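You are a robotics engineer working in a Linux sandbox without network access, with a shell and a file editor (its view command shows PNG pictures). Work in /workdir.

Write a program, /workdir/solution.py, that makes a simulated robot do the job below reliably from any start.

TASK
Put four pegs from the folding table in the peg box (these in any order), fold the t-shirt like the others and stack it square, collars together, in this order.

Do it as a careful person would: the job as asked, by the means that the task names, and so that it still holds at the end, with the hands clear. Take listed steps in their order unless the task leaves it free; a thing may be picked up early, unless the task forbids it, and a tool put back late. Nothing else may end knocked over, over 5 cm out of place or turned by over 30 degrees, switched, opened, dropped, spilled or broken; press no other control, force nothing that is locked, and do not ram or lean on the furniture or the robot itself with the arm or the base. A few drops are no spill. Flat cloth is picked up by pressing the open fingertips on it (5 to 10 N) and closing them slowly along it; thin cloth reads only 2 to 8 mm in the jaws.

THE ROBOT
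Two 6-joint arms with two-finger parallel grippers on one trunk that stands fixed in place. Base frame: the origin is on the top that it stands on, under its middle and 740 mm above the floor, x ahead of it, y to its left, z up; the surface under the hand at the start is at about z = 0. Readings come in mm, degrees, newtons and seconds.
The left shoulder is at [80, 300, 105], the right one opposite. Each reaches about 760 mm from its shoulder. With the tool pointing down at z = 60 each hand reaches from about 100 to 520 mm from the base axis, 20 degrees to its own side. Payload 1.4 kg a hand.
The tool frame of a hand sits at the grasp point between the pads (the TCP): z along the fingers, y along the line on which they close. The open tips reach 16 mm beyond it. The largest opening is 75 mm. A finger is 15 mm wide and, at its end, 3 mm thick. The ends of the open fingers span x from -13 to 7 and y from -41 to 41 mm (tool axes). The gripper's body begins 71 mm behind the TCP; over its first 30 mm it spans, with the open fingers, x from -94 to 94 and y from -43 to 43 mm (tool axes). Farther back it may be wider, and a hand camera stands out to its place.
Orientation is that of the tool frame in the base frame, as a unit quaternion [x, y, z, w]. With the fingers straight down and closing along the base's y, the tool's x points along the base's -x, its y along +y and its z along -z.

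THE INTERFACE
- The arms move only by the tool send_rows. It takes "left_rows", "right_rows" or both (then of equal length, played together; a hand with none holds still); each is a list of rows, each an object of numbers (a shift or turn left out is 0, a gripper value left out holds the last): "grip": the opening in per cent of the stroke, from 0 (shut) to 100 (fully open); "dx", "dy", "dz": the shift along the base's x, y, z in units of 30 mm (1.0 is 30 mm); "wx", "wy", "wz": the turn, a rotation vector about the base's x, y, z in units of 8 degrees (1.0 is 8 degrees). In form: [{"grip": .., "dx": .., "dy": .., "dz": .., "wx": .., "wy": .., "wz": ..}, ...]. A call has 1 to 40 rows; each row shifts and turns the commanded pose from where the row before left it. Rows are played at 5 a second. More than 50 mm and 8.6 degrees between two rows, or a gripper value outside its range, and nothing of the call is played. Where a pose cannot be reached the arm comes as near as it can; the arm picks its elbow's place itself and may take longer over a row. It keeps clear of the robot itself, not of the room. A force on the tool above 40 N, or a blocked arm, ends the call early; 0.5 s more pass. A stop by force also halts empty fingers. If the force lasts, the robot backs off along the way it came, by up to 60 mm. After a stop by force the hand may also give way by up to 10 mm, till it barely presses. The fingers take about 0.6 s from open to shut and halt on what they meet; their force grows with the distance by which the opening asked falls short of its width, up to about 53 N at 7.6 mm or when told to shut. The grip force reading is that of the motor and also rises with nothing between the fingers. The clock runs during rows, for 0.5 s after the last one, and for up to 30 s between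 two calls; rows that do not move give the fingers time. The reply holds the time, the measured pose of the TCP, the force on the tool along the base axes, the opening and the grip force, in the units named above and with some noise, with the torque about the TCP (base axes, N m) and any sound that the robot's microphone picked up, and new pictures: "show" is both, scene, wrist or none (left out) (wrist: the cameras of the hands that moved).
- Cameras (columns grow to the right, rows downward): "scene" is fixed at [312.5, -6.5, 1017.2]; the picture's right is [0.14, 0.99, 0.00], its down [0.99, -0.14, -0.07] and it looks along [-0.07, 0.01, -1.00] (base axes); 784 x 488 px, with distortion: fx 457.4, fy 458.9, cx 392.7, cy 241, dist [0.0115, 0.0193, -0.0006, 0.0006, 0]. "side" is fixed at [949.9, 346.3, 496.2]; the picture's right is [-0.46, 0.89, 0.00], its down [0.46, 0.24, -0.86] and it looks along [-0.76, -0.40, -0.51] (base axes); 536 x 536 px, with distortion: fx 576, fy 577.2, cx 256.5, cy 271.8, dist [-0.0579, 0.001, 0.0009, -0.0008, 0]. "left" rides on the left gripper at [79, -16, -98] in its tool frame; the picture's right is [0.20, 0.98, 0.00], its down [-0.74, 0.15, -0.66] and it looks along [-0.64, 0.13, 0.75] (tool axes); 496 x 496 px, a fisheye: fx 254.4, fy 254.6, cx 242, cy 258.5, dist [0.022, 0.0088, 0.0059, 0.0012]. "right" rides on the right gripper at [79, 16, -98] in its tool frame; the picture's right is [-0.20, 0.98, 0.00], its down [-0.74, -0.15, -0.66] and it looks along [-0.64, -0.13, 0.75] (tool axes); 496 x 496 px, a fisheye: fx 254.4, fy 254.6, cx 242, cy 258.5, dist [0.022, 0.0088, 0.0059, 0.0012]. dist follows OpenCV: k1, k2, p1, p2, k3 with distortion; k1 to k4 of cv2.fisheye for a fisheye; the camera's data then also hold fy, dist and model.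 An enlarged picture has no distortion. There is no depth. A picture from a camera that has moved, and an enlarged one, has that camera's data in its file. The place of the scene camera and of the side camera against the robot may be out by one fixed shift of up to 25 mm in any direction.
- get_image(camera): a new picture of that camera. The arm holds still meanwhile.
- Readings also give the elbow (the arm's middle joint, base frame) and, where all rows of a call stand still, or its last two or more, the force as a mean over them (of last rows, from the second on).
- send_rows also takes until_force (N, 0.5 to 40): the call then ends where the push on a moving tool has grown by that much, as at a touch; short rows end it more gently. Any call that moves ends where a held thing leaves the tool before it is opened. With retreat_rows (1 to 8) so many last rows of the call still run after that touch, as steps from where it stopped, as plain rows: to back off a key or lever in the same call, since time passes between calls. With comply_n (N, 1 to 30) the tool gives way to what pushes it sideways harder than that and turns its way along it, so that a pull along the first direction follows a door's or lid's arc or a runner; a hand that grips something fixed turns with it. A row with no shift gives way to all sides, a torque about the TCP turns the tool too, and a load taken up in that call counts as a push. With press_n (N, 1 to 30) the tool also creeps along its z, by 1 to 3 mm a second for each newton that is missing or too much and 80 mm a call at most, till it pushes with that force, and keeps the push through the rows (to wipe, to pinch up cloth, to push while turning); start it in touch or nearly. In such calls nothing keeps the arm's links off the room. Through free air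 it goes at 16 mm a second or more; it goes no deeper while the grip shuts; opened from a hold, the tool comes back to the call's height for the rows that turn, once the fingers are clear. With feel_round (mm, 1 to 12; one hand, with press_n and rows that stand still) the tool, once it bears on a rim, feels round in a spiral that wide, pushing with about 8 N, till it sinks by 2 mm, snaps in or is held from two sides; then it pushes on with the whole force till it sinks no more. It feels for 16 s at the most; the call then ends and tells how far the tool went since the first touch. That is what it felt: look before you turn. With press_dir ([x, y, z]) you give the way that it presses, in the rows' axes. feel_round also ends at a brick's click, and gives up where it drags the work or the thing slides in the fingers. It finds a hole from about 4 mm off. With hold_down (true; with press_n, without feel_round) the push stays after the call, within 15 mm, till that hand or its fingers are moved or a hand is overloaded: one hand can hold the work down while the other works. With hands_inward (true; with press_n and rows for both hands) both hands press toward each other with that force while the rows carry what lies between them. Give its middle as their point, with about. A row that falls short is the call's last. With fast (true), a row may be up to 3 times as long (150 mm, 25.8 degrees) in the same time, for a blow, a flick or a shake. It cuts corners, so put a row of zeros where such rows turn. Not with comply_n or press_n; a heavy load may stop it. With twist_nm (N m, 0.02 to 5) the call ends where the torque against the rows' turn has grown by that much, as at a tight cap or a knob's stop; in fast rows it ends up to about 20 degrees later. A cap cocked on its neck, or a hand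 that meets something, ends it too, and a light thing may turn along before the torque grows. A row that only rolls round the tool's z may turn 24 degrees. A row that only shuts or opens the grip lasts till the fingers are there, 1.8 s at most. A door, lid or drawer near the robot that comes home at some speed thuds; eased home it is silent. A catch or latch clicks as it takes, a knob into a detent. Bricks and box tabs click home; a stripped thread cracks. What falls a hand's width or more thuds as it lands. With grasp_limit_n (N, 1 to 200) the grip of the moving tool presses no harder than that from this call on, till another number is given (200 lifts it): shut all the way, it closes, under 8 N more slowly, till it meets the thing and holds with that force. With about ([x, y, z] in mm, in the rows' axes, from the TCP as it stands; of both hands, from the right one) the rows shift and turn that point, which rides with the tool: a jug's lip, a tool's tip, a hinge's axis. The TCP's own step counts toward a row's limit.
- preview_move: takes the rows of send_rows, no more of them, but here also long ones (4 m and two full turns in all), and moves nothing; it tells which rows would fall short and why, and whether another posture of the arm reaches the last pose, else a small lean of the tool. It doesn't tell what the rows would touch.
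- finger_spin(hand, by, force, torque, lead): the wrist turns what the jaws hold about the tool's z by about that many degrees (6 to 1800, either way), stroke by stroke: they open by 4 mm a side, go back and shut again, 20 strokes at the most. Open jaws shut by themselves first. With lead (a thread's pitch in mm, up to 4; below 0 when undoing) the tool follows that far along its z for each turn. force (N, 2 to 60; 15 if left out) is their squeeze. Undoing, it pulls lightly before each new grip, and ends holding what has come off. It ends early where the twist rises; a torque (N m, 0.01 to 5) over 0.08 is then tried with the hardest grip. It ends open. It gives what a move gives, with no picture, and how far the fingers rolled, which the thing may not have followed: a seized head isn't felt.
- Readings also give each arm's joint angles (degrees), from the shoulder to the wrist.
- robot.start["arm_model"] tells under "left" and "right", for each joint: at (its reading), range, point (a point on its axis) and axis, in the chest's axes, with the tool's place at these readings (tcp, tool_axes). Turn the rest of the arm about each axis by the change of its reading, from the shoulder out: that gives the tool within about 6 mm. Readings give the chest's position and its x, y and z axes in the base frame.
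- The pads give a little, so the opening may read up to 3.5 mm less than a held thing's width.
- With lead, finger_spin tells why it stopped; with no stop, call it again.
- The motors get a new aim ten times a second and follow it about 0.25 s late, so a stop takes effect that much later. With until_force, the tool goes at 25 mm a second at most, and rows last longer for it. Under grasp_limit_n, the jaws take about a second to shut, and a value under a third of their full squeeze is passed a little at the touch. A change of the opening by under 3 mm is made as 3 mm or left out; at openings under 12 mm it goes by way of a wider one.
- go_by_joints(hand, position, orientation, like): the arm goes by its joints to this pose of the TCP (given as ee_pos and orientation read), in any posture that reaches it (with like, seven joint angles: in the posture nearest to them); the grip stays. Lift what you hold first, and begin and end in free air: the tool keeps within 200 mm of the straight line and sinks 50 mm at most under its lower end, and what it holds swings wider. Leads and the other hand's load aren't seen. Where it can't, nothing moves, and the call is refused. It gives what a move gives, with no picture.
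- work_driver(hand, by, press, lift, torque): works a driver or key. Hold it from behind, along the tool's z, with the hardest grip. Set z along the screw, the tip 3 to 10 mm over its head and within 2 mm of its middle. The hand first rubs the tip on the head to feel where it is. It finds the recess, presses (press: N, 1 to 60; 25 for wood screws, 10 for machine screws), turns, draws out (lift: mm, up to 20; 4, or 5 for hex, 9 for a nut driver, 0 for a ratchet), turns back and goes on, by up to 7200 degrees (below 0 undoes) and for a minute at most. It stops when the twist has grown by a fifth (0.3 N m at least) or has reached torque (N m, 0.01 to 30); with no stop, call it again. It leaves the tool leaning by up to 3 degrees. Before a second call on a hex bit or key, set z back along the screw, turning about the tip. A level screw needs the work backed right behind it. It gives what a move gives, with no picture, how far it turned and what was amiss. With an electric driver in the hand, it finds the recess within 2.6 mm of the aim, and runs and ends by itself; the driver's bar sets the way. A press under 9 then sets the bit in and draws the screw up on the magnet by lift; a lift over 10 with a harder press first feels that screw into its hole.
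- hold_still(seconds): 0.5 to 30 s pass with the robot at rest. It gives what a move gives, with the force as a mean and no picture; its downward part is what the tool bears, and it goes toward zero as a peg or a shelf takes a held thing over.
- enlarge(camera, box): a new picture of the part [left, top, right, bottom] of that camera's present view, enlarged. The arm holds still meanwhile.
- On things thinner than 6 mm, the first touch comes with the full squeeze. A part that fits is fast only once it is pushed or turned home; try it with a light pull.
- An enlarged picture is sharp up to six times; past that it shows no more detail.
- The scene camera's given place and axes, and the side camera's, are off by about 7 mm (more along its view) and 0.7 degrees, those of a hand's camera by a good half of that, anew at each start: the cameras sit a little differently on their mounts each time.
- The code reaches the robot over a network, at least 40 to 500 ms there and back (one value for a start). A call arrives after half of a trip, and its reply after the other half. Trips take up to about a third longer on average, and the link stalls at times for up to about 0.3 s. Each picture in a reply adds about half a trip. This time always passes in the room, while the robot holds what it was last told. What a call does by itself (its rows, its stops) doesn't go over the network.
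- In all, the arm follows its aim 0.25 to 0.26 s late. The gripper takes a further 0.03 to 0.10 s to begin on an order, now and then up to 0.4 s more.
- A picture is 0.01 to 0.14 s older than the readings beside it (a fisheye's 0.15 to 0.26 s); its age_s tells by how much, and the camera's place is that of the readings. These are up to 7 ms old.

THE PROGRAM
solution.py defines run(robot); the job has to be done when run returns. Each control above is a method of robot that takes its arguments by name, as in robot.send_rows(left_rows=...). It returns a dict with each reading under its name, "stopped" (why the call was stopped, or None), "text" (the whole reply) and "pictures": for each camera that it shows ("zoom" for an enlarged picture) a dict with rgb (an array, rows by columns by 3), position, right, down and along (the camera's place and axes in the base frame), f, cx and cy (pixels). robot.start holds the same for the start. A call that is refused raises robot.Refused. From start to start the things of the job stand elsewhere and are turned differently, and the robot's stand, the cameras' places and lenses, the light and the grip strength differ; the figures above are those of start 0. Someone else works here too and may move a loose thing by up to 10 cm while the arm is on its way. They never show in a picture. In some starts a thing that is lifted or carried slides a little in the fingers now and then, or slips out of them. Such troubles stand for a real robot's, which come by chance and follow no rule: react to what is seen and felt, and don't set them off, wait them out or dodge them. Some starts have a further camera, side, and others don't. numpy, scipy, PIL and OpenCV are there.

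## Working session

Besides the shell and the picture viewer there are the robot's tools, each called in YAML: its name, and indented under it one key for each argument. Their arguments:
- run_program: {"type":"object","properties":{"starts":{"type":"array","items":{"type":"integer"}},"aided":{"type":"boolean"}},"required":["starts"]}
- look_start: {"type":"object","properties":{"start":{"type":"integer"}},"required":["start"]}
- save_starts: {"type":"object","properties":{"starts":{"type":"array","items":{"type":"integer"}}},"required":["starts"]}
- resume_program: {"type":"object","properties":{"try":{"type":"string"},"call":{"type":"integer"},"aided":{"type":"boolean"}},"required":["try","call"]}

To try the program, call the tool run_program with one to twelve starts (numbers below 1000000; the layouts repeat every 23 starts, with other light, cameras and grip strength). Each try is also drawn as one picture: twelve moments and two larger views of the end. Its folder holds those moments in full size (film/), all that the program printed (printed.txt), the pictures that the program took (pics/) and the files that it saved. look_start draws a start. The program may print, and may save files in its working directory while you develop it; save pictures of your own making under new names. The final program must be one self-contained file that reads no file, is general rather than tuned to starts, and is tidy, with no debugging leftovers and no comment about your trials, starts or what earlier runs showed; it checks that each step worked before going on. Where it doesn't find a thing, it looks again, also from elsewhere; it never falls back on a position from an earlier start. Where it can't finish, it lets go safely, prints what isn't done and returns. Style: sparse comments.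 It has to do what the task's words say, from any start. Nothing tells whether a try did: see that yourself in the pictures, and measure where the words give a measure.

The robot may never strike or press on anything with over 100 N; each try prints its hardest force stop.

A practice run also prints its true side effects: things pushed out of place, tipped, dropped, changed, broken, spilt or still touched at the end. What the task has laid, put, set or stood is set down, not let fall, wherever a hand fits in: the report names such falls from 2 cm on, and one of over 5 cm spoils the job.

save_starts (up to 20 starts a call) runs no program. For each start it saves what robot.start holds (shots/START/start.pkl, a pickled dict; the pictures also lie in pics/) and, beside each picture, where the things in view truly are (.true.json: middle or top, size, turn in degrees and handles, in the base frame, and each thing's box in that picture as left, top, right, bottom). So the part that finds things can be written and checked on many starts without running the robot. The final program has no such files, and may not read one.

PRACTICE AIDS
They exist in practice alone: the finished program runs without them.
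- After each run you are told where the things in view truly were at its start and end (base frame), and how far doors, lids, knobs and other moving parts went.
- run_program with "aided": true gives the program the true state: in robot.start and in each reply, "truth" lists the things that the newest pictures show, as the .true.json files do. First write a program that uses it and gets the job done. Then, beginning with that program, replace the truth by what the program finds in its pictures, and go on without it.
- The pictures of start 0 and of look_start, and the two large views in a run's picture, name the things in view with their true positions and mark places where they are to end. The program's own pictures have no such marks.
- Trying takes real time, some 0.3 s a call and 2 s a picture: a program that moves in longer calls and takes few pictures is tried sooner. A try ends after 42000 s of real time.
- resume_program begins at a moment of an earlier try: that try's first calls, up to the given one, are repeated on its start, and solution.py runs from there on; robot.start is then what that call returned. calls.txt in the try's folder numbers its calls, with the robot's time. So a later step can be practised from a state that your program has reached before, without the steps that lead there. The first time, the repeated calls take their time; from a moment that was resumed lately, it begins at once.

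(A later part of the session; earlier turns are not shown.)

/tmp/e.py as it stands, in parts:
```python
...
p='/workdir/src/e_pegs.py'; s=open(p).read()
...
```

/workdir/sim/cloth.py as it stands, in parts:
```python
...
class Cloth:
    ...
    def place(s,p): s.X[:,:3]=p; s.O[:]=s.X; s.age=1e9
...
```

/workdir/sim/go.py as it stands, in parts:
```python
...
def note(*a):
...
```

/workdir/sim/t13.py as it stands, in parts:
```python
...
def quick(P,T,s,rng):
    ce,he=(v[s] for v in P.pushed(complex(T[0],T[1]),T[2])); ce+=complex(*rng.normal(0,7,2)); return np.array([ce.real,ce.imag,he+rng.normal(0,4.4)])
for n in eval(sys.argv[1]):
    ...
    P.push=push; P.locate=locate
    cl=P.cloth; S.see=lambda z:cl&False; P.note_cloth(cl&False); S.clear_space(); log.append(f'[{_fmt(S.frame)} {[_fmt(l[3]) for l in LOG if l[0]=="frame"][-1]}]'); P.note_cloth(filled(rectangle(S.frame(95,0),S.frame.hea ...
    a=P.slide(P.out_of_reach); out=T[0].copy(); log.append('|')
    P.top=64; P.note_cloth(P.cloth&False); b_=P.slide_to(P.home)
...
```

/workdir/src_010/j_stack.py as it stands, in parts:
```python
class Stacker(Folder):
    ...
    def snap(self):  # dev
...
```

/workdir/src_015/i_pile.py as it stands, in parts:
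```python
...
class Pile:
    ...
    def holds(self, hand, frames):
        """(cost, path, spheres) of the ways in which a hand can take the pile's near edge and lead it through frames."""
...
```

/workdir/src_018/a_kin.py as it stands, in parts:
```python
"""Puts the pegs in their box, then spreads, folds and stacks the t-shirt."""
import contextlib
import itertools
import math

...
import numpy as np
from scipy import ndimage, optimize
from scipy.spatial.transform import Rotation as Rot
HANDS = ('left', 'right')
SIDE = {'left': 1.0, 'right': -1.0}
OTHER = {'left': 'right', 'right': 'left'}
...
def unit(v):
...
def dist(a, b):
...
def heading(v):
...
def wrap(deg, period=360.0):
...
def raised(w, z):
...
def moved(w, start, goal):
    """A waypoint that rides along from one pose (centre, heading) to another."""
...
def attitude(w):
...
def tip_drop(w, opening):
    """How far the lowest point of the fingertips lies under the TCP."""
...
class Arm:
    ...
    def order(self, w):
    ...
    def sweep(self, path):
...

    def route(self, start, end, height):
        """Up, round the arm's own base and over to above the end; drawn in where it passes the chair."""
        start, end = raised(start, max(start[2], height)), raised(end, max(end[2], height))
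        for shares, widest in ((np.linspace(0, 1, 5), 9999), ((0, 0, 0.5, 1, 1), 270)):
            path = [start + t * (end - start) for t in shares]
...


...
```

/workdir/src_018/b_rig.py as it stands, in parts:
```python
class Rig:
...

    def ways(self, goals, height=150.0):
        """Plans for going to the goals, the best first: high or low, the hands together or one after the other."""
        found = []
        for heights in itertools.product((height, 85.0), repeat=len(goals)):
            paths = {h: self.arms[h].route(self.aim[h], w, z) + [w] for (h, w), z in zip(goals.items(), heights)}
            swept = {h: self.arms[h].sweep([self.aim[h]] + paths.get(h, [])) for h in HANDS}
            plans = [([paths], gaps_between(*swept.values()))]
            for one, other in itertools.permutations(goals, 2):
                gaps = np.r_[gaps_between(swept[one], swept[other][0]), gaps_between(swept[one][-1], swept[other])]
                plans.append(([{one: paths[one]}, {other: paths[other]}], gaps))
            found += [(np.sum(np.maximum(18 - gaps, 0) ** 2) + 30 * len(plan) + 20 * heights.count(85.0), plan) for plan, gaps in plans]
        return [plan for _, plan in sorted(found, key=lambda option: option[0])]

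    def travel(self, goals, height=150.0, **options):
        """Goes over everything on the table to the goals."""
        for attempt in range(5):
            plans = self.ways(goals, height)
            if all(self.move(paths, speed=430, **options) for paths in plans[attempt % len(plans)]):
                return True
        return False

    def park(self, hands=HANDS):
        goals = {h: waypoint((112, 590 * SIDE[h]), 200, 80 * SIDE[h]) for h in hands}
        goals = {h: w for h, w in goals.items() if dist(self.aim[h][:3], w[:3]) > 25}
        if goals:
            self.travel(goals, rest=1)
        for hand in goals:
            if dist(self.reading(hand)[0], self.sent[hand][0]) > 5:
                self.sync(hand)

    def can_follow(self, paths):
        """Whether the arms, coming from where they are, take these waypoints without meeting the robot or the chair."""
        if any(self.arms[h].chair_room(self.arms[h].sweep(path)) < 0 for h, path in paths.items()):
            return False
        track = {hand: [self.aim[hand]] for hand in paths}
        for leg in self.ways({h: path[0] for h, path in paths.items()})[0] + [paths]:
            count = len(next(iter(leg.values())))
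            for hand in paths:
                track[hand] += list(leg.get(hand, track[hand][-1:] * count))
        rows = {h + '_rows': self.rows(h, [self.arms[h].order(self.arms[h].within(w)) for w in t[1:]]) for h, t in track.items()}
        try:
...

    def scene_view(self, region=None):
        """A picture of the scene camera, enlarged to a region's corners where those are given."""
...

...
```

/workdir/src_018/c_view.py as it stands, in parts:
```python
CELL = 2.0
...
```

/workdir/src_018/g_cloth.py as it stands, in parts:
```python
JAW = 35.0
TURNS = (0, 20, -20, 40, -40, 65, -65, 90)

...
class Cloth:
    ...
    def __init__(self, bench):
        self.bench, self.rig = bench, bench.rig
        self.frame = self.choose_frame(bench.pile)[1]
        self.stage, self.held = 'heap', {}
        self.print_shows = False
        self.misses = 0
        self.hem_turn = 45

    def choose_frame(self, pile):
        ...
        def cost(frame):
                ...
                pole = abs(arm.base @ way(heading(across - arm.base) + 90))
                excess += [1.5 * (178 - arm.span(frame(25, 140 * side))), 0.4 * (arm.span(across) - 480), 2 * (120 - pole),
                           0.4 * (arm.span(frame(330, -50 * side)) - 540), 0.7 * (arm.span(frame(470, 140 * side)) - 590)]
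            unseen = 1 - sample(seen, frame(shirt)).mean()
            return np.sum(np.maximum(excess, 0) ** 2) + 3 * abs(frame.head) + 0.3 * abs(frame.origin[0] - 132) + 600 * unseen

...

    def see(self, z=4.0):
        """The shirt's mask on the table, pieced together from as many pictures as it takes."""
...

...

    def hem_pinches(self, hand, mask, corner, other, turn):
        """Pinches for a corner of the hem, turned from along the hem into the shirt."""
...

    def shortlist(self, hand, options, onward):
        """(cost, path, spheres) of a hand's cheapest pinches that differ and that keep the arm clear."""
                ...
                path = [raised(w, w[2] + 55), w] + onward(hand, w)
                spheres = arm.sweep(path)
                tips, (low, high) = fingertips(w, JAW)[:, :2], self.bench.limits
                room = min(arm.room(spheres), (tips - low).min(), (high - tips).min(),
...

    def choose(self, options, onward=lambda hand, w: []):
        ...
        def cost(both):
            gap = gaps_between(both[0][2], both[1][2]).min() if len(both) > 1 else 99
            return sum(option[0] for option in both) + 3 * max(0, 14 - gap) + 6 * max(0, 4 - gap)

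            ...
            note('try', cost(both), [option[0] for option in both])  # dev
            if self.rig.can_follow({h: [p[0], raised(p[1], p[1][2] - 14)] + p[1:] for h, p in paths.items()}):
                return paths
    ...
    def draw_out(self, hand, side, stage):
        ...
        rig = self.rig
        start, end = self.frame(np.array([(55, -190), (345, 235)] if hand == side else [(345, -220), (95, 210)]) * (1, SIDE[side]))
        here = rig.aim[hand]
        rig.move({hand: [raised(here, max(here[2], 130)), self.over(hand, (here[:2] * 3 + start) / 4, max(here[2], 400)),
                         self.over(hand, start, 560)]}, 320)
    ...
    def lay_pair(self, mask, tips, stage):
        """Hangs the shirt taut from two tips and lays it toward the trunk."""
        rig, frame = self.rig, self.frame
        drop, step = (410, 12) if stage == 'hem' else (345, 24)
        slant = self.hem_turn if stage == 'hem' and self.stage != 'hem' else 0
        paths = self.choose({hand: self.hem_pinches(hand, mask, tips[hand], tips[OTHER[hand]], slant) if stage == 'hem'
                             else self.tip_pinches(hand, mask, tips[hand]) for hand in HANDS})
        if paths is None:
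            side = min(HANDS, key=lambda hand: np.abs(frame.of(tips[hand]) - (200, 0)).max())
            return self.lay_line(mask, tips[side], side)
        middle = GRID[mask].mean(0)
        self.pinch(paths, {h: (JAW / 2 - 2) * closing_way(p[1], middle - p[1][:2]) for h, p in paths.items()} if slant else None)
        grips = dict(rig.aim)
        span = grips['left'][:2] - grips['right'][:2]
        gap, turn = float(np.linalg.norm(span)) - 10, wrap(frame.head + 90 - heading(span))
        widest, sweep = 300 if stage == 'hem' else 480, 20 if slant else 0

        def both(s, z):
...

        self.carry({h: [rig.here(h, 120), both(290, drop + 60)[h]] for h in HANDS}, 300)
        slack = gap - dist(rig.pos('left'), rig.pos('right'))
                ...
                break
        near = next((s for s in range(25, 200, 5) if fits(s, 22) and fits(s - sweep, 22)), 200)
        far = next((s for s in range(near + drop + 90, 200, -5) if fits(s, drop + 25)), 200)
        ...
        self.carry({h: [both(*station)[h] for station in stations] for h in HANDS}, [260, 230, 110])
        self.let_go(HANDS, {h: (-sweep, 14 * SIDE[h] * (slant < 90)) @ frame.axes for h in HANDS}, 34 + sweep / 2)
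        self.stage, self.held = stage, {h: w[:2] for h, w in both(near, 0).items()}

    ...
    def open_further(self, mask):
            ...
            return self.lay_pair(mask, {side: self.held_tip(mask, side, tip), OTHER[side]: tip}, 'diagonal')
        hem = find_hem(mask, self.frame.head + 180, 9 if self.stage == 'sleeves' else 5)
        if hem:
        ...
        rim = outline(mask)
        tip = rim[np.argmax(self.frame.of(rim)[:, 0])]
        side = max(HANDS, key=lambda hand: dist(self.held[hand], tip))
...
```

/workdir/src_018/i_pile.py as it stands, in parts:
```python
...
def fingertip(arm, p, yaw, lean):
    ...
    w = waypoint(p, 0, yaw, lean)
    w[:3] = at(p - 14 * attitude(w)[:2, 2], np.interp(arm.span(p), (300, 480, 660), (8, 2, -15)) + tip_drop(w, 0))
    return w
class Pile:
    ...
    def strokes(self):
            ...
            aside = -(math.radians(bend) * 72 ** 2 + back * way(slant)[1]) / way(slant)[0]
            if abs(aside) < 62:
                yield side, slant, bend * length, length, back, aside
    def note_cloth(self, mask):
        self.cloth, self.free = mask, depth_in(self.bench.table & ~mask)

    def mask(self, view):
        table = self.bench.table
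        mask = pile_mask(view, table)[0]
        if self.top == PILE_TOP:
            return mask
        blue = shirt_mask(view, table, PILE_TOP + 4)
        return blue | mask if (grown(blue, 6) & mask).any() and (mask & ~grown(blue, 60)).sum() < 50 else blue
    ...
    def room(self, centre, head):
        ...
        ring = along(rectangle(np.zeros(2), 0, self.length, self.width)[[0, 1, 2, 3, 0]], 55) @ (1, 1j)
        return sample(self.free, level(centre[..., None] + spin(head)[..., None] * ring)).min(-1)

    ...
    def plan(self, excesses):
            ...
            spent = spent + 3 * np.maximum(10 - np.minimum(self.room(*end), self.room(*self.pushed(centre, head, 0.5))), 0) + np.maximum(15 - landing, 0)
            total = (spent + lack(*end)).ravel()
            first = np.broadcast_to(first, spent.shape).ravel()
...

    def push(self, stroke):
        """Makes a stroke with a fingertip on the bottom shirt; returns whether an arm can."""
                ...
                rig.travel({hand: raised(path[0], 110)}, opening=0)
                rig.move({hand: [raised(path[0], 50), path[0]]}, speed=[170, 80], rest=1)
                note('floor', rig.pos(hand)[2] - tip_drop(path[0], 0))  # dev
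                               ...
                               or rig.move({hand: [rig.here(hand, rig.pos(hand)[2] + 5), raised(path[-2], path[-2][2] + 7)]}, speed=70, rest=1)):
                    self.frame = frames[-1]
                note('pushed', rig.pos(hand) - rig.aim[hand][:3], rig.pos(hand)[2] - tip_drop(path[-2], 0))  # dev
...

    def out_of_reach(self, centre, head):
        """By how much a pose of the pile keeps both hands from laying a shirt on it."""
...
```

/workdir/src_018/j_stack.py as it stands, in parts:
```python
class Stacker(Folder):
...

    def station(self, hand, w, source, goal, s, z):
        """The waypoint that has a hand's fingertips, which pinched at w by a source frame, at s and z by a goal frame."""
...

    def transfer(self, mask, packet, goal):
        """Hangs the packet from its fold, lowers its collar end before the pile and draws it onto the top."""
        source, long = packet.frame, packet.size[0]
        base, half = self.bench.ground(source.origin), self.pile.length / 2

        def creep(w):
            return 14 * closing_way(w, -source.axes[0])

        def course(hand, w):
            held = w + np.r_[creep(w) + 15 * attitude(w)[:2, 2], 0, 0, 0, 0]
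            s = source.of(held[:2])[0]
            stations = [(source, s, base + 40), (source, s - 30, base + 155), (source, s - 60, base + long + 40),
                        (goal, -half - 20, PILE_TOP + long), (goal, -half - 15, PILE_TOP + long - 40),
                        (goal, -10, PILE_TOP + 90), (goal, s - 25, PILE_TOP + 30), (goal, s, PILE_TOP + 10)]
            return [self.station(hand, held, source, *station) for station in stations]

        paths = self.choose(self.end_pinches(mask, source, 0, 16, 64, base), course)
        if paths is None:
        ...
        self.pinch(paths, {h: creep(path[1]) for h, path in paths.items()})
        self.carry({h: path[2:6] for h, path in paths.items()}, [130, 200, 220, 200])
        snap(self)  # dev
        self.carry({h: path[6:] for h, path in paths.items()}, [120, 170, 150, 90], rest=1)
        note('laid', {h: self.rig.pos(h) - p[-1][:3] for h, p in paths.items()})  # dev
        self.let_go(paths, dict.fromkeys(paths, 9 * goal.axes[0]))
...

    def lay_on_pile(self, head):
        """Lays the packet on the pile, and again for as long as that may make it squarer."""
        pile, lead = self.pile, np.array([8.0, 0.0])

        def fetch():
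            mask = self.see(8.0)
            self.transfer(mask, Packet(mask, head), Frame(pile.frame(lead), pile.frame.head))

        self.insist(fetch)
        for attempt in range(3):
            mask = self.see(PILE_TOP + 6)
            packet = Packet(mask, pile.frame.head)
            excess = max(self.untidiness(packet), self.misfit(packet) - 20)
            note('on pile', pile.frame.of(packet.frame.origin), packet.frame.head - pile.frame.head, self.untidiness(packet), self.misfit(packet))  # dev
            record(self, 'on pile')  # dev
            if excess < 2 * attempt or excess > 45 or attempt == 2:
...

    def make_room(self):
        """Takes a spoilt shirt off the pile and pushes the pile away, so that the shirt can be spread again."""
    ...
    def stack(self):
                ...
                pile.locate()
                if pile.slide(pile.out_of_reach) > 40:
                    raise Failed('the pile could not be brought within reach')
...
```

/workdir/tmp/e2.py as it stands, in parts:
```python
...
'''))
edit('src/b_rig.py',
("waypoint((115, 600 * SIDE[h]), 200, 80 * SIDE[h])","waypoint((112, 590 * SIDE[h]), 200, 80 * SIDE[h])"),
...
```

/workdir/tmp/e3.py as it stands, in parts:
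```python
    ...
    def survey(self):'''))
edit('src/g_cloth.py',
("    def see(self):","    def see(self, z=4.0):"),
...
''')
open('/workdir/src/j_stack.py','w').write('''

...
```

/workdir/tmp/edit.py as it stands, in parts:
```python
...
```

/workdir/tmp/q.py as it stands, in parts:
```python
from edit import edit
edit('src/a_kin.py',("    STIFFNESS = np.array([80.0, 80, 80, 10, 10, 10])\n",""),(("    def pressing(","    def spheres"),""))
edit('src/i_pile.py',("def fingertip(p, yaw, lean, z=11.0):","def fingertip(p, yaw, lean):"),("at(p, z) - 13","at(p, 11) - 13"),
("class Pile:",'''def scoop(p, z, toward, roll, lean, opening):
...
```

```bash
cd /workdir; cat > tmp/e1.py <<'E'
from edit import edit
edit('src/a_kin.py',
 ('''    def route(self, start, end, height):
        """Up, round the arm's own base and over to above the end; drawn in where it passes the chair."""''',
  '''    def route(self, start, end, height, drawn_in=False):
        """Up, round the arm's own base and over to above the end; always drawn in where it passes the chair."""'''),
 ("((0, 0, 0.5, 1, 1), 270)):","((0, 0, 0.5, 1, 1), 270))[drawn_in:]:"))
edit('src/b_rig.py',
 (('    def ways(self','    def park('),'''    def ways(self, goals, height=150.0):
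        """(tight, legs) of plans for going to the goals, the best first: high or low, wide or drawn in, together or in turn."""
        routes = {hand: [] if hand in goals else [(0, None, self.arms[hand].sweep(self.aim[hand]))] for hand in HANDS}
        found = []
        for drawn_in, z in itertools.product((False, True), (height, 85.0)):
            for hand, goal in goals.items():
                arm = self.arms[hand]
                path = arm.route(self.aim[hand], goal, z, drawn_in) + [goal]
                swept = arm.sweep([self.aim[hand]] + path)
                routes[hand].append((40 * (z < height) + 30 * drawn_in + 4 * max(0, 6 - arm.room(swept)) ** 2, path, swept))
            found = []
            for both in itertools.product(*routes.values()):
                costs, paths, swept = (dict(zip(HANDS, values)) for values in zip(*both))
                plans = [([{h: paths[h] for h in goals}], gaps_between(*swept.values()))]
                for one, other in itertools.permutations(goals, 2):
                    gaps = np.r_[gaps_between(swept[one], swept[other][0]), gaps_between(swept[one][-1], swept[other])]
                    plans.append(([{one: paths[one]}, {other: paths[other]}], gaps))
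                found += [(np.sum(np.maximum(36 - gaps, 0) ** 2) + 40 * len(legs) + sum(costs.values()), gaps.min() < 55, legs)
                          for legs, gaps in plans]
            found.sort(key=lambda option: option[0])
            if found[0][0] < 100:
                break
        return [option[1:] for option in found]

    def passable(self, legs):
        """Whether the robot lets the arms take these legs, one after the other, from where they are."""
        track = {hand: [] for leg in legs for hand in leg}
        for leg in legs:
            count = len(next(iter(leg.values())))
            for hand, path in track.items():
                path += list(leg.get(hand, (path[-1:] or [self.aim[hand]]) * count))
        rows = {h + '_rows': self.rows(h, [self.arms[h].order(self.arms[h].within(w)) for w in t]) for h, t in track.items()}
        try:
            return 'fall short' not in self.call('preview_move', **rows)['text']
        except self.robot.Refused:
            return False

    def travel(self, goals, height=150.0, **options):
        """Goes over everything on the table to the goals."""
        for attempt in range(5):
            plans = self.ways(goals, height)
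            open_ways = (legs for tight, legs in plans[attempt // 2:][:12] if not (tight or attempt) or self.passable(legs))
            if all(self.move(paths, speed=430, **options) for paths in next(open_ways, plans[attempt % len(plans)][1])):
                return True
        return False

'''),
 (('        track = {hand: [self.aim[hand]] for hand in paths}','    def scene_view'),
  '''        return self.passable(self.ways({h: path[0] for h, path in paths.items()})[0][1] + [paths])

'''))
edit('src/g_cloth.py',
 ("        self.hem_turn = 45\n",""),
 ("        self.frame = self.choose_frame(bench.pile)[1]\n","        self.frame = self.laid = self.choose_frame(bench.pile)[1]\n"),
 ("1.5 * (178 - arm.span(frame(25, 140 * side)))","1.5 * (168 - arm.span(frame(5, 146 * side)))"),
 ("+ 0.3 * abs(frame.origin[0] - 132) +","+ 0.3 * dist(frame.origin, (132, 0)) +"),
 ("    def see(self, z=4.0):",'''    def place(self, shape, holds):
        """The frame near the working frame in which a shape lies clear on the table, and the hands have room at their holds."""
        arms, points = self.rig.arms, np.array([point for _, point in holds], float)
        off_pile, off_edge = depth_in(~filled(rectangle(*self.bench.pile))), depth_in(self.bench.table & (GRID[..., 0] > 85))

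        def cost(frame):
            spans = np.array([arms[hand].span(frame(point)) for hand, point in holds])
            excess = np.r_[2 * (20 - sample(off_pile, frame(shape)).min()), 3 * (55 - sample(off_pile, frame(points))),
                           15 - sample(off_edge, frame(shape)).min(), 30 - sample(off_edge, frame(points)), 2 * (190 - spans), spans - 580]
            return np.sum(np.maximum(excess, 0) ** 2) + 3 * abs(frame.head - self.frame.head) + 0.5 * dist(frame.origin, self.frame.origin)

        shifts = itertools.product(range(-45, 140, 15), range(-140, 61, 20), range(-24, 25, 6))
        best = min((Frame(self.frame(s, u), self.frame.head + turn) for s, u, turn in shifts), key=cost)
        note('place', best, cost(best))  # dev
        return best

    def see(self, z=4.0):'''),
 (("    def hem_pinches(","    def shortlist("),'''    def hem_pinches(self, hand, mask, corner, other, across):
        """Pinches for a corner of the hem, closing across the hem or along it."""
        hem = Frame(corner, heading(other - corner))
        side = np.sign(hem.of(GRID[mask])[:, 1].mean())
        s, u = hem.of(outline(mask)).T * [[1], [side]]
        start = s[(u > 8) & (u < 30)].min(initial=10)
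        edge = u[np.abs(s - start - 30) < 10].min(initial=10)
        spot = hem(start + 19 + 3 * across, side * (edge + 9 + 4 * (across + self.misses)))
        return self.pinches(hand, spot, hem.head + 90 * across, 0.8)

'''),
 ("                spheres = arm.sweep(path)\n","                spheres = arm.sweep(path + [raised(path[-1], path[-1][2] + 55)])\n"),
 ("+ 3 * max(0, 14 - gap) + 6 * max(0, 4 - gap)","+ 0.7 * max(0, 32 - gap) + 3 * max(0, 16 - gap) + 6 * max(0, 4 - gap)"),
 ("[p[0], raised(p[1], p[1][2] - 14)] + p[1:] for h","[p[0], raised(p[1], p[1][2] - 14), *p[1:], raised(p[-1], p[-1][2] + 30)] for h"),
 ("""        start, end = self.frame(np.array([(55, -190), (345, 235)] if hand == side else [(345, -220), (95, 210)]) * (1, SIDE[side]))
        here = rig.aim[hand]
""","""        start, end = np.array([(55, -190), (345, 235)] if hand == side else [(345, -220), (95, 210)]) * (1, SIDE[side])
        line = rectangle((start + end) / 2, heading(end - start), 320, 130)
        start, end = self.place(along(line[[0, 1, 2, 3, 0]], 40), [(hand, end), (side, end), (OTHER[side], start)])([start, end])
        here = rig.aim[hand]
"""),
 (("        rig, frame = self.rig, self.frame\n        drop, step","        if paths is None:"),'''        rig, frame = self.rig, self.frame
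        drop, step, widest, near = (410, 12, 300, 25) if stage == 'hem' else (345, 24, 480, 0)
        across = stage == 'hem' and self.stage != 'hem'
        if stage != 'hem':
            frame = self.place(along(SPREAD_WIDE, 40), [(h, (s, u * SIDE[h])) for h in HANDS for s, u in ((0, 235), (325, 140))])
        turn = wrap(frame.head + 90 - heading(tips['left'] - tips['right']))

        def holding_out(hand, w, gap, s, z):
            return self.over(hand, frame(s, SIDE[hand] * gap / 2), z, w[3] + turn)

        options = {hand: self.hem_pinches(hand, mask, tips[hand], tips[OTHER[hand]], across) if stage == 'hem'
                   else self.tip_pinches(hand, mask, tips[hand]) for hand in HANDS}
        paths = self.choose(options, lambda hand, w: [raised(w, 120), holding_out(hand, w, widest - 10, 290, drop + 60),
                                                      holding_out(hand, w, widest - 10, near + 25, 70)]) or self.choose(options)
'''),
 ("np.abs(frame.of(tips[hand]) - (200, 0))","np.abs(self.frame.of(tips[hand]) - (200, 0))"),
 ("for h, p in paths.items()} if slant else None)","for h, p in paths.items()} if across else None)"),
 (("        span = grips['left'][:2]","        self.carry({h: [rig.here(h, 120)"),'''        gap, sweep = dist(grips['left'][:2], grips['right'][:2]) - 10, 20 * across

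        def both(s, z):
            return {h: holding_out(h, grips[h], gap, s, z) for h in HANDS}

        def fits(s, z):
            spheres = {h: rig.arms[h].sweep(w) for h, w in both(s, z).items()}
            return gaps_between(*spheres.values()).min() > 8 and all(
                rig.arms[h].fitted(w) is not None and rig.arms[h].room(spheres[h]) > 4 for h, w in both(s, z).items())

'''),
 ("range(25, 200, 5) if fits(s, 22) and fits(s - sweep, 22)), 200)","range(near, 120, 5) if fits(s, 22) and fits(s - sweep, 22)), near + 40)"),
 ("14 * SIDE[h] * (slant < 90)) @","0 if across else 14 * SIDE[h]) @"),
 ("        self.stage, self.held = stage, {h: w[:2] for h, w in both(near, 0).items()}","        self.stage, self.held, self.laid = stage, {h: w[:2] for h, w in both(near, 0).items()}, frame"),
 ("find_hem(mask, self.frame.head + 180, 9","find_hem(mask, self.laid.head + 180, 9"),
 ("rim[np.argmax(self.frame.of(rim)[:, 0])]","rim[np.argmax(self.laid.of(rim)[:, 0])]"),
 ("TURNS = (0,","SPREAD_WIDE = np.array([(340, 165), (90, 165), (50, 250), (0, 250), (0, -250), (50, -250), (90, -165), (340, -165), (340, 165)], float)\nTURNS = (0,"),
)
edit('src/i_pile.py',
 ("(300, 480, 660), (8, 2, -15)","(300, 480, 660), (4, 0, -15)"),
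 ("            if abs(aside) < 62:","            if abs(aside) < 62 and abs(bend) * length < 30:"),
 ("        self.cloth, self.free = mask, depth_in(self.bench.table & ~mask)",
  "        self.cloth, self.free = mask, depth_in(self.bench.table & ~mask)\n        self.space = np.minimum(depth_in(self.bench.table) + 15, depth_in(~mask))"),
 ("        return sample(self.free, level(centre[..., None]","        return sample(self.space, level(centre[..., None]"),
 ("""    def mask(self, view):
        table = self.bench.table
        mask = pile_mask(view, table)[0]
""","""    def mask(self, view):
        table = self.bench.table
        mask = pile_mask(view, table)[0]
        if mask.sum() * CELL ** 2 > 1.15 * self.length * self.width:
            mask = largest(mask & (sample(table, view.place[:2] + (GRID - view.place[:2]) / (1 - PILE_TOP / view.place[2])) > 0.5))
"""),
 (("                rig.move({hand: [raised(path[0], 50), path[0]]}","                    self.frame = frames[-1]"),
  """                if self.land(hand, path[0]) and (
                        rig.move({hand: path[1:-1]}, speed=[70, 100, 100, 100], rest=1)
                        or rig.move({hand: [rig.here(hand, rig.pos(hand)[2] + 5), raised(path[-2], path[-2][2] + 7)]}, speed=70, rest=1)):
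"""),
 ("    def push(self, stroke):",'''    def land(self, hand, w):
        """Brings the fingertips down to the table, where they meet only the bottom shirt; returns whether they got there."""
        rig = self.rig
        rig.move({hand: [raised(w, 50), w]}, speed=[170, 80], rest=1)
        for _ in range(3):
            height = rig.pos(hand)[2] - tip_drop(w, 0)
            note('floor', height)  # dev
            if height < 6:
                break
            rig.move({hand: rig.here(hand, rig.aim[hand][2] - min(height - 2, 8))}, speed=40, rest=1)
        return height < 10

    def push(self, stroke):'''),
 (("    def out_of_reach(",None),'''    def out_of_line(self, packet, centre, head):
        """By how much a pose of the pile keeps both hands from drawing a packet, given by its frame, straight onto it."""
        bearing = np.angle(centre - complex(*packet.origin), deg=True)
        excesses = [12 - self.room(centre, head), 4 * (np.abs(bearing - packet.head) - 11), 4 * (np.abs(bearing - head) - 11)]
        folds = [centre + spin(head) * complex(self.length / 2 - 15, 70 * SIDE[hand]) - complex(*arm.base) for hand, arm in self.rig.arms.items()]
        return excesses + [np.abs(fold) - 620 for fold in folds]
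'''))
edit('src/j_stack.py',
 (("    def transfer(self","        paths = self.choose(self.end_pinches"),'''    def transfer(self, mask, packet, goal):
        """Draws the packet by its fold up onto the pile, steering so that its collar end trails into place."""
        source = packet.frame
        ends = np.array([source(-35, 0), goal(-35, 0)])
        tangents = dist(*ends) * np.array([source.axes[0], goal.axes[0]])
        tail = interpolate.CubicHermiteSpline((0, 1), ends, tangents)
        stations = [(Frame(tail(t) + 35 * unit(tail(t, 1)), heading(tail(t, 1))), PILE_TOP + rise)
                    for t, rise in ((0, -4), (0.03, 40), (0.25, 38), (0.45, 28), (0.65, 24), (0.9, 22), (1, 10))]

        def creep(w):
            return 14 * closing_way(w, -source.axes[0])

        def course(hand, w):
            held = w + np.r_[creep(w) + 15 * attitude(w)[:2, 2], 0, 0, 0, 0]
            return [self.station(hand, held, source, *station) for station in stations]

'''),
 ("self.end_pinches(mask, source, 0, 16, 64, base)","self.end_pinches(mask, source, 0, 16, 70)"),
 (("        self.carry({h: path[2:6]","        note('laid'"),"""        self.carry({h: path[2:6] for h, path in paths.items()}, 120)  # dev
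        snap(self)  # dev
        self.carry({h: path[6:] for h, path in paths.items()}, [120, 120, 80], rest=1)
"""),
 (("    def station(self","    def transfer("),'''    def station(self, hand, w, source, frame, z):
        """The waypoint that has a hand's fingertips, which pinched at w, at a height when the packet has moved from source to frame."""
        arm = self.rig.arms[hand]
        fit = arm.within(raised(moved(w, (source.origin, source.head), (frame.origin, frame.head)), z + 8))
        return arm.within(raised(fit - np.r_[10 * attitude(fit)[:2, 2], 0, 0, 0, 0], z + tip_drop(fit, 4)))

'''),
 (("    def lay_on_pile(","    def make_room("),'''    def lay_on_pile(self, head):
        pile = self.pile

        def fetch():
            mask = self.see(8.0)
            self.transfer(mask, Packet(mask, head), Frame(pile.frame(10, 0), pile.frame.head))

        self.insist(fetch)
        packet = Packet(self.see(PILE_TOP + 6), pile.frame.head)
        note('on pile', pile.frame.of(packet.frame.origin), packet.frame.head - pile.frame.head, self.untidiness(packet), self.misfit(packet))  # dev
        record(self, 'on pile', pile.frame.origin)  # dev
        self.expect(max(self.untidiness(packet), self.misfit(packet) - 20) - 6, 'the t-shirt does not lie square on the pile')
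        pile.load()

'''),
 ("                if pile.slide(pile.out_of_reach) > 40:","                if pile.slide(functools.partial(pile.out_of_line, Packet(mask, head).frame)) > 50:"),
)
edit('src/a_kin.py',("import contextlib\n","import contextlib\nimport functools\n"),("import ndimage, optimize","import interpolate, ndimage, optimize"))
E
cd tmp && python3 e1.py; cd ..; cat sim/go.py | head -60; cat sim/t14.py | head -30
```

```text
import sys,glob,time,pickle; sys.path.insert(0,'/workdir/sim')
from fake import *
for f in sorted(glob.glob('/workdir/src/[a-j]_*.py')): exec(compile(open(f).read(),f,'exec'))
def _fmt(x):
    if isinstance(x, np.ndarray): return np.round(x).astype(int).tolist()
    if isinstance(x, (float, np.floating)): return round(float(x), 1)
    if isinstance(x, (list, tuple)): return [_fmt(y) for y in x]
    if isinstance(x, Frame): return _fmt([x.origin,x.head])
    if isinstance(x, dict): return {k: _fmt(y) for k, y in x.items()}
    return x
FILM=[]; LOG=[]; R=[None]; VERB=[0]
def note(*a):
    if a[0]=='mask': FILM.append(label(R[0].overview(260),len(FILM))); return
    LOG.append(a)
    if VERB[0]>1 or VERB[0] and a[0] not in('stretch','lacking','pinch'): print(*[_fmt(x) for x in a])
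def setup(n,seed=0,**kw):
    r=R[0]=Fake(n,seed,**kw); rig=Rig(r); b=Bench(rig); b.limits=r.lim.astype(float); b.table=((GRID>r.lim[0])&(GRID<r.lim[1])).all(-1); b.pile=r.pile; b.box=(np.array([31.,-124]),180.)
    return r,rig,b
def film(r,every=1,size=260,side=False,cols=7,crop=None):
    ims=[]; keep=r.c.p.copy()
    for t,p,hands in r.film[::every]:
        r.c.X[:,:3]=p; im=r.overview(size,side).copy(); k=size/860
        for h,q in hands.items():
            if not side: cv2.circle(im,(int(size*.55-q[1]*k),int(size*.5-(q[0]-400)*k)),3,(255,0,0),-1)
        if crop: im=im[int(size*crop[0]):int(size*crop[1]),int(size*crop[2]):int(size*crop[3])]
        ims.append(label(im,f'{t:.1f} '+' '.join(str(int(q[2])) for q in hands.values())))
    r.c.X[:,:3]=keep; sheet(ims,cols)
from go import *
r,rig,b=setup(0,1,heap='none'); S=Stacker(b); P=S.pile; arm=rig.arms['right']
als=list(range(-180,181,15))
for top in (42,64):
  P.top=top
  print('top',top); print('   ',' '.join(f'{a:4d}' for a in als))
  for rr in (160,180,200,220,240,420,460,500,540,580,620,660,690,720,740):
    out=[]
    for a in als:
        p=arm.base+rr*way(10); c=Frame(p,10+a); f=Frame(c(P.length/2+9,0),c.head)
        o=[(P.clearance('right',w[0],f),arm.room(arm.sweep(w)),math.hypot(*w[0][4:])) for _,_,w in sorted(P.pushers('right',[c],[f]),key=lambda o:o[0])[:1]]
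        out.append('   .' if not o or o[0][1]<3 else f'{o[0][0]:4.0f}')
    print(rr,' '.join(out))
```

```bash
cd /workdir; python3 - <<'E'
import sys; sys.path.insert(0,'tmp')
from edit import edit
edit('src/i_pile.py',("            total = (spent + lack(*end)).ravel()","            spent = spent + 0.0015 * self.lengths ** 2 * (end[0].real > 640)\n            total = (spent + lack(*end)).ravel()"))
edit('sim/t13.py',("ce+=complex(*rng.normal(0,7,2)); return np.array([ce.real,ce.imag,he+rng.normal(0,4.4)])","l=P.lengths[s]; ce+=complex(rng.normal(0,8),rng.normal(0,2+.08*l))*spin(T[2]+P.sides[s]); return np.array([ce.real,ce.imag,he+rng.normal(0,2+.035*l)])"),
("P.note_cloth(filled(rectangle(S.frame(95,0),S.frame.head,230,190)))\n    a=P.slide(P.out_of_reach)","pk=Frame(S.frame(90+rng.normal(5,15),rng.normal(0,8)),S.frame.head+rng.normal(0,3)); P.note_cloth(filled(rectangle(pk.origin,pk.head,238,198)))\n    a=P.slide(functools.partial(P.out_of_line,pk))"))
E
cd sim; (timeout 550 python3 -u t13.py "(0,1,2,3,4,5,6,7,8,9,10)" 1 > ../tmp/o1.txt 2>&1 &) ; timeout 550 python3 -u t13.py "(11,12,13,14,15,16,17,18,19,20,21,22)" 1 > ../tmp/o2.txt 2>&1; sleep 10; cat ../tmp/o1.txt ../tmp/o2.txt | cut -c1-260
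```

```text
/workdir/src/f_shirt.py:44: RuntimeWarning: overflow encountered in multiply
  return CELL * np.where(mask, inner - 0.5, 0.5 - outer)
0 c80 -7 [494   7  11] -4 [-12  -4   4] fails 0 [[[140, -10], 0] 10.3] l270/95/14 l270/145/21 l270/95/-14 | r90/145/0 l90/145/0 l90/55/-16 26s
1 c80 -16 [487  -5  -4] 1 [-11 -13  -4] fails 0 [[[132, 0], 0] 0.0] l0/145/0 l270/95/28 l270/55/0 l270/145/0 l270/145/0 r90/95/0 | r90/145/21 r90/145/0 l90/95/-14 l90/25/-7 l270/55/0 32s
2 c85 -2 [475   0  -5] -14 [ 4  1 -3] fails 1 [[[132, 0], 0] 0.0] l0/55/0 l270/55/-16 l270/95/28 l270/145/-21 l270/145/21 | r90/145/0 l90/145/0 l90/55/0 l90/95/-14 l0/25/7 26s
3 c84 -5 [501  -4   0] -7 [8 6 6] fails 0 l90/55/0 [[[132, 10], -5] 18.3] l0/145/0 l270/145/21 l270/145/-21 | r90/145/21 r90/145/0 l90/95/-28 l270/55/-8 27s
4 c86 -11 [509  37   3] -1 [-3  4  9] fails 0 [[[140, -10], 0] 47.8] l0/55/16 l0/25/7 r180/145/21 l0/55/8 r180/145/21 l0/25/7 r180/25/0 l270/95/28 r90/95/28 | l270/95/-28 r90/95/-28 l0/95/-28 l0/55/-16 r180/55/-16 r90/55/0 40s
5 c71 -6 [509  -5 -10] 0 [-6 -8 -9] fails 0 [[[132, 0], 0] 0.0] l270/145/0 l270/145/-21 l270/145/0 | r90/145/21 l90/145/0 l0/25/3 l90/145/0 l90/95/28 l270/95/-28 30s
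6 c84 -11 [490  24   6] -6 [-1 -6 10] fails 0 l90/95/0 l90/25/3 [[[140, 0], 0] 3.9] l270/55/16 l270/145/0 l270/95/-28 l270/55/8 | r90/95/28 l180/55/-8 r90/145/-21 27s
7 c72 -4 [523   6   5] -8 [-12 -10  -6] fails 0 [[[132, 0], 0] 0.0] l270/145/21 l270/145/0 l270/95/0 l270/55/-8 | r90/145/21 r90/145/-21 l90/145/-21 24s
8 c82 -23 [498   8  -6] -5 [  0 -15   0] fails 0 [[[124, 10], -5] 186.9] r180/55/16 l0/55/16 r180/145/0 r180/55/-16 l0/145/0 l0/95/14 r180/145/21 l270/95/28 r90/95/28 | r90/95/-28 l0/95/-28 l0/95/-14 l0/25/-7 l90/95/-28 33s
9 c78 -7 [510   6  -3] -2 [-10  -9   0] fails 0 [[[132, 0], 0] 0.0] l270/145/0 l270/145/-21 l270/145/0 r90/25/-7 l270/55/-8 | r90/145/21 l90/145/0 l90/145/0 21s
10 c73 -24 [509   0   3] -2 [-20   9   1] fails 0 [[[124, 0], 0] 114.9] l0/95/14 r180/95/14 r180/145/21 l270/25/7 l270/95/28 r90/55/16 | l270/95/-28 r0/95/-28 r90/95/-28 r180/55/-8 r90/25/0 29s
/workdir/src/f_shirt.py:44: RuntimeWarning: overflow encountered in multiply
  return CELL * np.where(mask, inner - 0.5, 0.5 - outer)
11 c84 -6 [504 -22  -9] -10 [ 7 -3  4] fails 0 [[[132, 0], 0] 0.0] l0/95/28 r180/145/21 r180/145/21 l90/25/7 l270/55/16 l270/95/28 | r0/95/-28 r0/95/-28 r180/95/-28 l90/55/-8 l0/25/-3 r180/25/-7 33s
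12 c82 -18 [485  36   4] -8 [ 2 14  4] fails 0 [[[132, 0], 0] 0.0] l270/145/0 l270/145/0 l270/95/0 | r90/95/0 r90/145/0 l90/145/0 l0/55/-8 26s
13 c70 -12 [517  10   2] -3 [-16  14   8] fails 0 l90/25/0 l90/55/0 [[[140, -10], 0] 10.3] l270/95/28 l270/145/0 l270/95/-28 l270/25/-3 | r90/95/28 r90/145/0 l270/55/-8 l90/95/-14 l270/55/0 l90/95/0 28s
14 c88 -13 [494  31  -2] -2 [-16  -4  -7] fails 0 [[[132, 0], 0] 0.0] l270/145/0 l270/145/0 l270/145/-21 | r90/145/21 r90/55/-8 l90/145/-21 l90/95/14 19s
15 c80 -14 [494  46   5] 0 [ -4 -15  -5] fails 0 [[[132, 0], 0] 0.0] l270/55/-8 l270/145/0 l270/55/0 l270/145/0 | r90/145/0 l90/145/0 l270/25/7 l270/25/3 l90/145/0 29s
16 c65 -12 [491  -3   2] 1 [18  1  1] fails 0 [[[132, 0], 0] 0.0] l270/145/0 l270/145/0 l270/145/-21 | r90/145/0 l90/145/21 l90/145/0 l90/25/-3 26s
17 c89 -2 [520  30   3] -11 [ 3  6 -3] fails 0 [[[132, 0], 0] 0.0] l270/95/-14 l270/145/0 r0/25/7 l270/145/0 r90/25/-7 l270/25/3 | r90/95/0 l90/145/0 l90/145/21 l0/25/-3 32s
18 c62 -16 [474  18   2] -3 [-11  -2   8] fails 0 [[[132, 0], 0] 0.0] l270/95/28 l270/145/0 l270/145/-21 l270/25/3 | r90/55/16 r90/55/0 r90/145/0 l90/95/14 l90/95/-14 l90/25/-7 l90/25/-7 l270/95/0 32s
19 c89 9 [534   9 -13] -4 [  3 -16  -1] fails 0 [[[132, 0], 0] 0.0] r180/55/-16 l0/55/8 r180/95/14 l0/55/-16 r180/95/0 r180/145/21 l0/25/7 l270/95/28 l270/25/0 l270/55/8 r90/145/21 | l270/95/-14 r0/95/-14 r90/55/-16 l0/95/-28 r90/55/0 33s
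20 c81 -13 [515  -4  -4] -6 [ -5 -10   7] fails 0 [[[132, 0], 0] 0.0] l270/145/21 l0/145/0 l270/95/14 l270/145/0 | r90/95/28 r90/145/0 l90/145/-21 23s
21 c90 -2 [506  10 -12] -4 [ 18 -14   1] fails 0 l90/55/0 [[[132, 0], -5] 27.9] l270/95/0 l270/145/-21 r90/25/7 l270/95/0 | r90/95/28 r90/25/-7 r90/145/0 25s
22 c78 -17 [514  -5  -2] -10 [-5 -2  3] fails 0 [[[116, 0], 0] 39.0] r180/145/0 r180/95/-14 l0/55/16 l270/55/16 l270/95/28 r90/55/0 | r0/95/-28 r0/25/-3 l0/25/-7 r90/25/-7 26s
```

```bash
cd /workdir; grep -n "lim" sim/fake.py | head; head -20 sim/t12.py; for t in 5 6 7 8 9 10 11; do echo "-- t$t: $(grep -c spread sim/t$t.py)"; done; cat src/j_stack.py | sed -n 25,140p
```

```text
10:    lim=np.array([[-50,-350],[950,350]]) if short else np.array([[-50,{3:-460,21:-460,6:-560,13:-560}.get(n%23,-358)],[650,0]],float)
11:    if not short: lim[1,1]=lim[0,1]+1000
12:    return lim,(np.array(y['centre'][:2]),y['yaw']+90,219.,181.),np.array(T['blue t-shirt']['centre'][:2]),np.array(T['blue t-shirt']['own_corners'][3][:2])
17:        s.rng=np.random.default_rng(seed); s.start=load(n); s.lim,s.pile,hc,tip=layout(n); s.t=0; s.awake=0; s.film=[]; s.events=[]
18:        s.c=c=Sheet(**kw); m=s.lim.mean(0); d=(s.lim[1]-s.lim[0])/2
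119:        p=o[:2]+sl*o[2]; im=np.where(((p>s.lim[0])&(p<s.lim[1])).all(-1)[...,None],(160,118,85),(150,150,140)).astype(np.uint8)
from go import *
arm=Arm('right')
def shell(w,opening):
    P=arm.SHELL*(1,arm.side,1); P=P.copy(); n=len(arm.FINGERS)
    P[:n,1]+=np.sign(P[:n,1])*opening/2
    return w[:3]+P@attitude(w).T
def tipw(p,z,toward,lean,roll,opening):
    w=waypoint(p,z,toward+roll,lean*way(toward)); R=attitude(w)
    s=math.copysign(1,R[2,1])
    w[:3]+=(opening/2+1.5)*s*R[:,1]-16*R[:,2]+UP*7.5*abs(R[2,0])
    other=w[:3]+(opening/2+1.5)*s*R[:,1]+16*R[:,2]
    return w,other
rs=list(range(160,761,20)); als=list(range(-180,181,15))
C={}
for r in rs:
    p=arm.base+r*way(15); L=[]
    for opening in (0,75):
      for dy in range(-90,91,10):
        for lean in range(-30,80,5):
          for roll in (0,30,-30,60,-60,90,-90):
-- t5: 0
-- t6: 0
-- t7: 0
-- t8: 0
-- t9: 0
-- t10: 0
-- t11: 0
            pile.rest = pile.frame
        self.frame = self.choose_frame(self.bench.pile)[1]

    def set_down(self, hand):
        """With the pile in the working space, the shirt is left as a heap next to the trunk."""
        if self.pile.lies_at(self.pile.rest):
            return super().set_down(hand)
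        here = self.rig.aim[hand]
        self.rig.move({hand: [raised(here, max(here[2], 130)), self.over(hand, (here[:2] + self.frame(100, 0)) / 2, 450),
                              self.over(hand, self.frame(100, 0), 520), self.over(hand, self.frame(100, 0), 70)]}, 260)
        self.let_go([hand])

    def station(self, hand, w, source, frame, z):
        """The waypoint that has a hand's fingertips, which pinched at w, at a height when the packet has moved from source to frame."""
        arm = self.rig.arms[hand]
        fit = arm.within(raised(moved(w, (source.origin, source.head), (frame.origin, frame.head)), z + 8))
        return arm.within(raised(fit - np.r_[10 * attitude(fit)[:2, 2], 0, 0, 0, 0], z + tip_drop(fit, 4)))

    def transfer(self, mask, packet, goal):
        """Draws the packet by its fold up onto the pile, steering so that its collar end trails into place."""
        source = packet.frame
        ends = np.array([source(-35, 0), goal(-35, 0)])
        tangents = dist(*ends) * np.array([source.axes[0], goal.axes[0]])
        tail = interpolate.CubicHermiteSpline((0, 1), ends, tangents)
        stations = [(Frame(tail(t) + 35 * unit(tail(t, 1)), heading(tail(t, 1))), PILE_TOP + rise)
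                    for t, rise in ((0, -4), (0.03, 40), (0.25, 38), (0.45, 28), (0.65, 24), (0.9, 22), (1, 10))]

        def creep(w):
            return 14 * closing_way(w, -source.axes[0])

        def course(hand, w):
            held = w + np.r_[creep(w) + 15 * attitude(w)[:2, 2], 0, 0, 0, 0]
            return [self.station(hand, held, source, *station) for station in stations]

        paths = self.choose(self.end_pinches(mask, source, 0, 16, 70), course)
        if paths is None:
            self.miss('the pile is out of reach')
        self.pinch(paths, {h: creep(path[1]) for h, path in paths.items()})
        self.carry({h: path[2:6] for h, path in paths.items()}, 120)  # dev
        snap(self)  # dev
        self.carry({h: path[6:] for h, path in paths.items()}, [120, 120, 80], rest=1)
        note('laid', {h: self.rig.pos(h) - p[-1][:3] for h, p in paths.items()})  # dev
        self.let_go(paths, dict.fromkeys(paths, 9 * goal.axes[0]))

    def misfit(self, packet):
        """How far the packet's edges lie from the pile's, at the worst corner."""
        corners = self.pile.frame.of(rectangle(packet.frame.origin, packet.frame.head, *packet.size))
        return np.abs(corners - rectangle(np.zeros(2), 0, self.pile.length, self.pile.width)).max()

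    def lay_on_pile(self, head):
        pile = self.pile

        def fetch():
            mask = self.see(8.0)
            self.transfer(mask, Packet(mask, head), Frame(pile.frame(10, 0), pile.frame.head))

        self.insist(fetch)
        packet = Packet(self.see(PILE_TOP + 6), pile.frame.head)
        note('on pile', pile.frame.of(packet.frame.origin), packet.frame.head - pile.frame.head, self.untidiness(packet), self.misfit(packet))  # dev
        record(self, 'on pile', pile.frame.origin)  # dev
        self.expect(max(self.untidiness(packet), self.misfit(packet) - 20) - 6, 'the t-shirt does not lie square on the pile')
        pile.load()

    def make_room(self):
        """Takes a spoilt shirt off the pile and pushes the pile away, so that the shirt can be spread again."""
        pile = self.pile
        for _ in range(4):
            mask = self.see(20.0)
            lying_on = grown(mask, -14) & filled(rectangle(pile.frame.origin, pile.frame.head, pile.length, pile.width))
            if lying_on.sum() < 20:
                break
            spot = min(GRID[lying_on], key=lambda p: dist(p, pile.frame.origin))
            for hand in sorted(HANDS, key=lambda h: self.rig.arms[h].span(spot)):
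                paths = self.choose({hand: self.pinches(hand, spot, pile.frame.head, 0.1)})
                if paths:
                    with contextlib.suppress(Spoilt):
                        self.pinch(paths)
                        self.set_down(hand)
                    break
        pile.note_cloth(grown(mask, 4))
        pile.locate()
        pile.slide_to(pile.rest)
        pile.rest = pile.frame

    def stack(self):
        pile = self.pile
        self.clear_space()
        for _ in range(7):
            try:
                mask, head = self.fold()
                pile.note_cloth(grown(mask, 4))
                pile.locate()
                if pile.slide(functools.partial(pile.out_of_line, Packet(mask, head).frame)) > 50:
                    raise Failed('the pile could not be brought within reach')
                return self.lay_on_pile(head)
            except Spoilt:
                note('SPOILT', repr(__import__('sys').exc_info()[1]))  # dev
                if not pile.lies_at(pile.rest):
                    self.make_room()
        raise Failed('the t-shirt could not be folded and stacked neatly')
```

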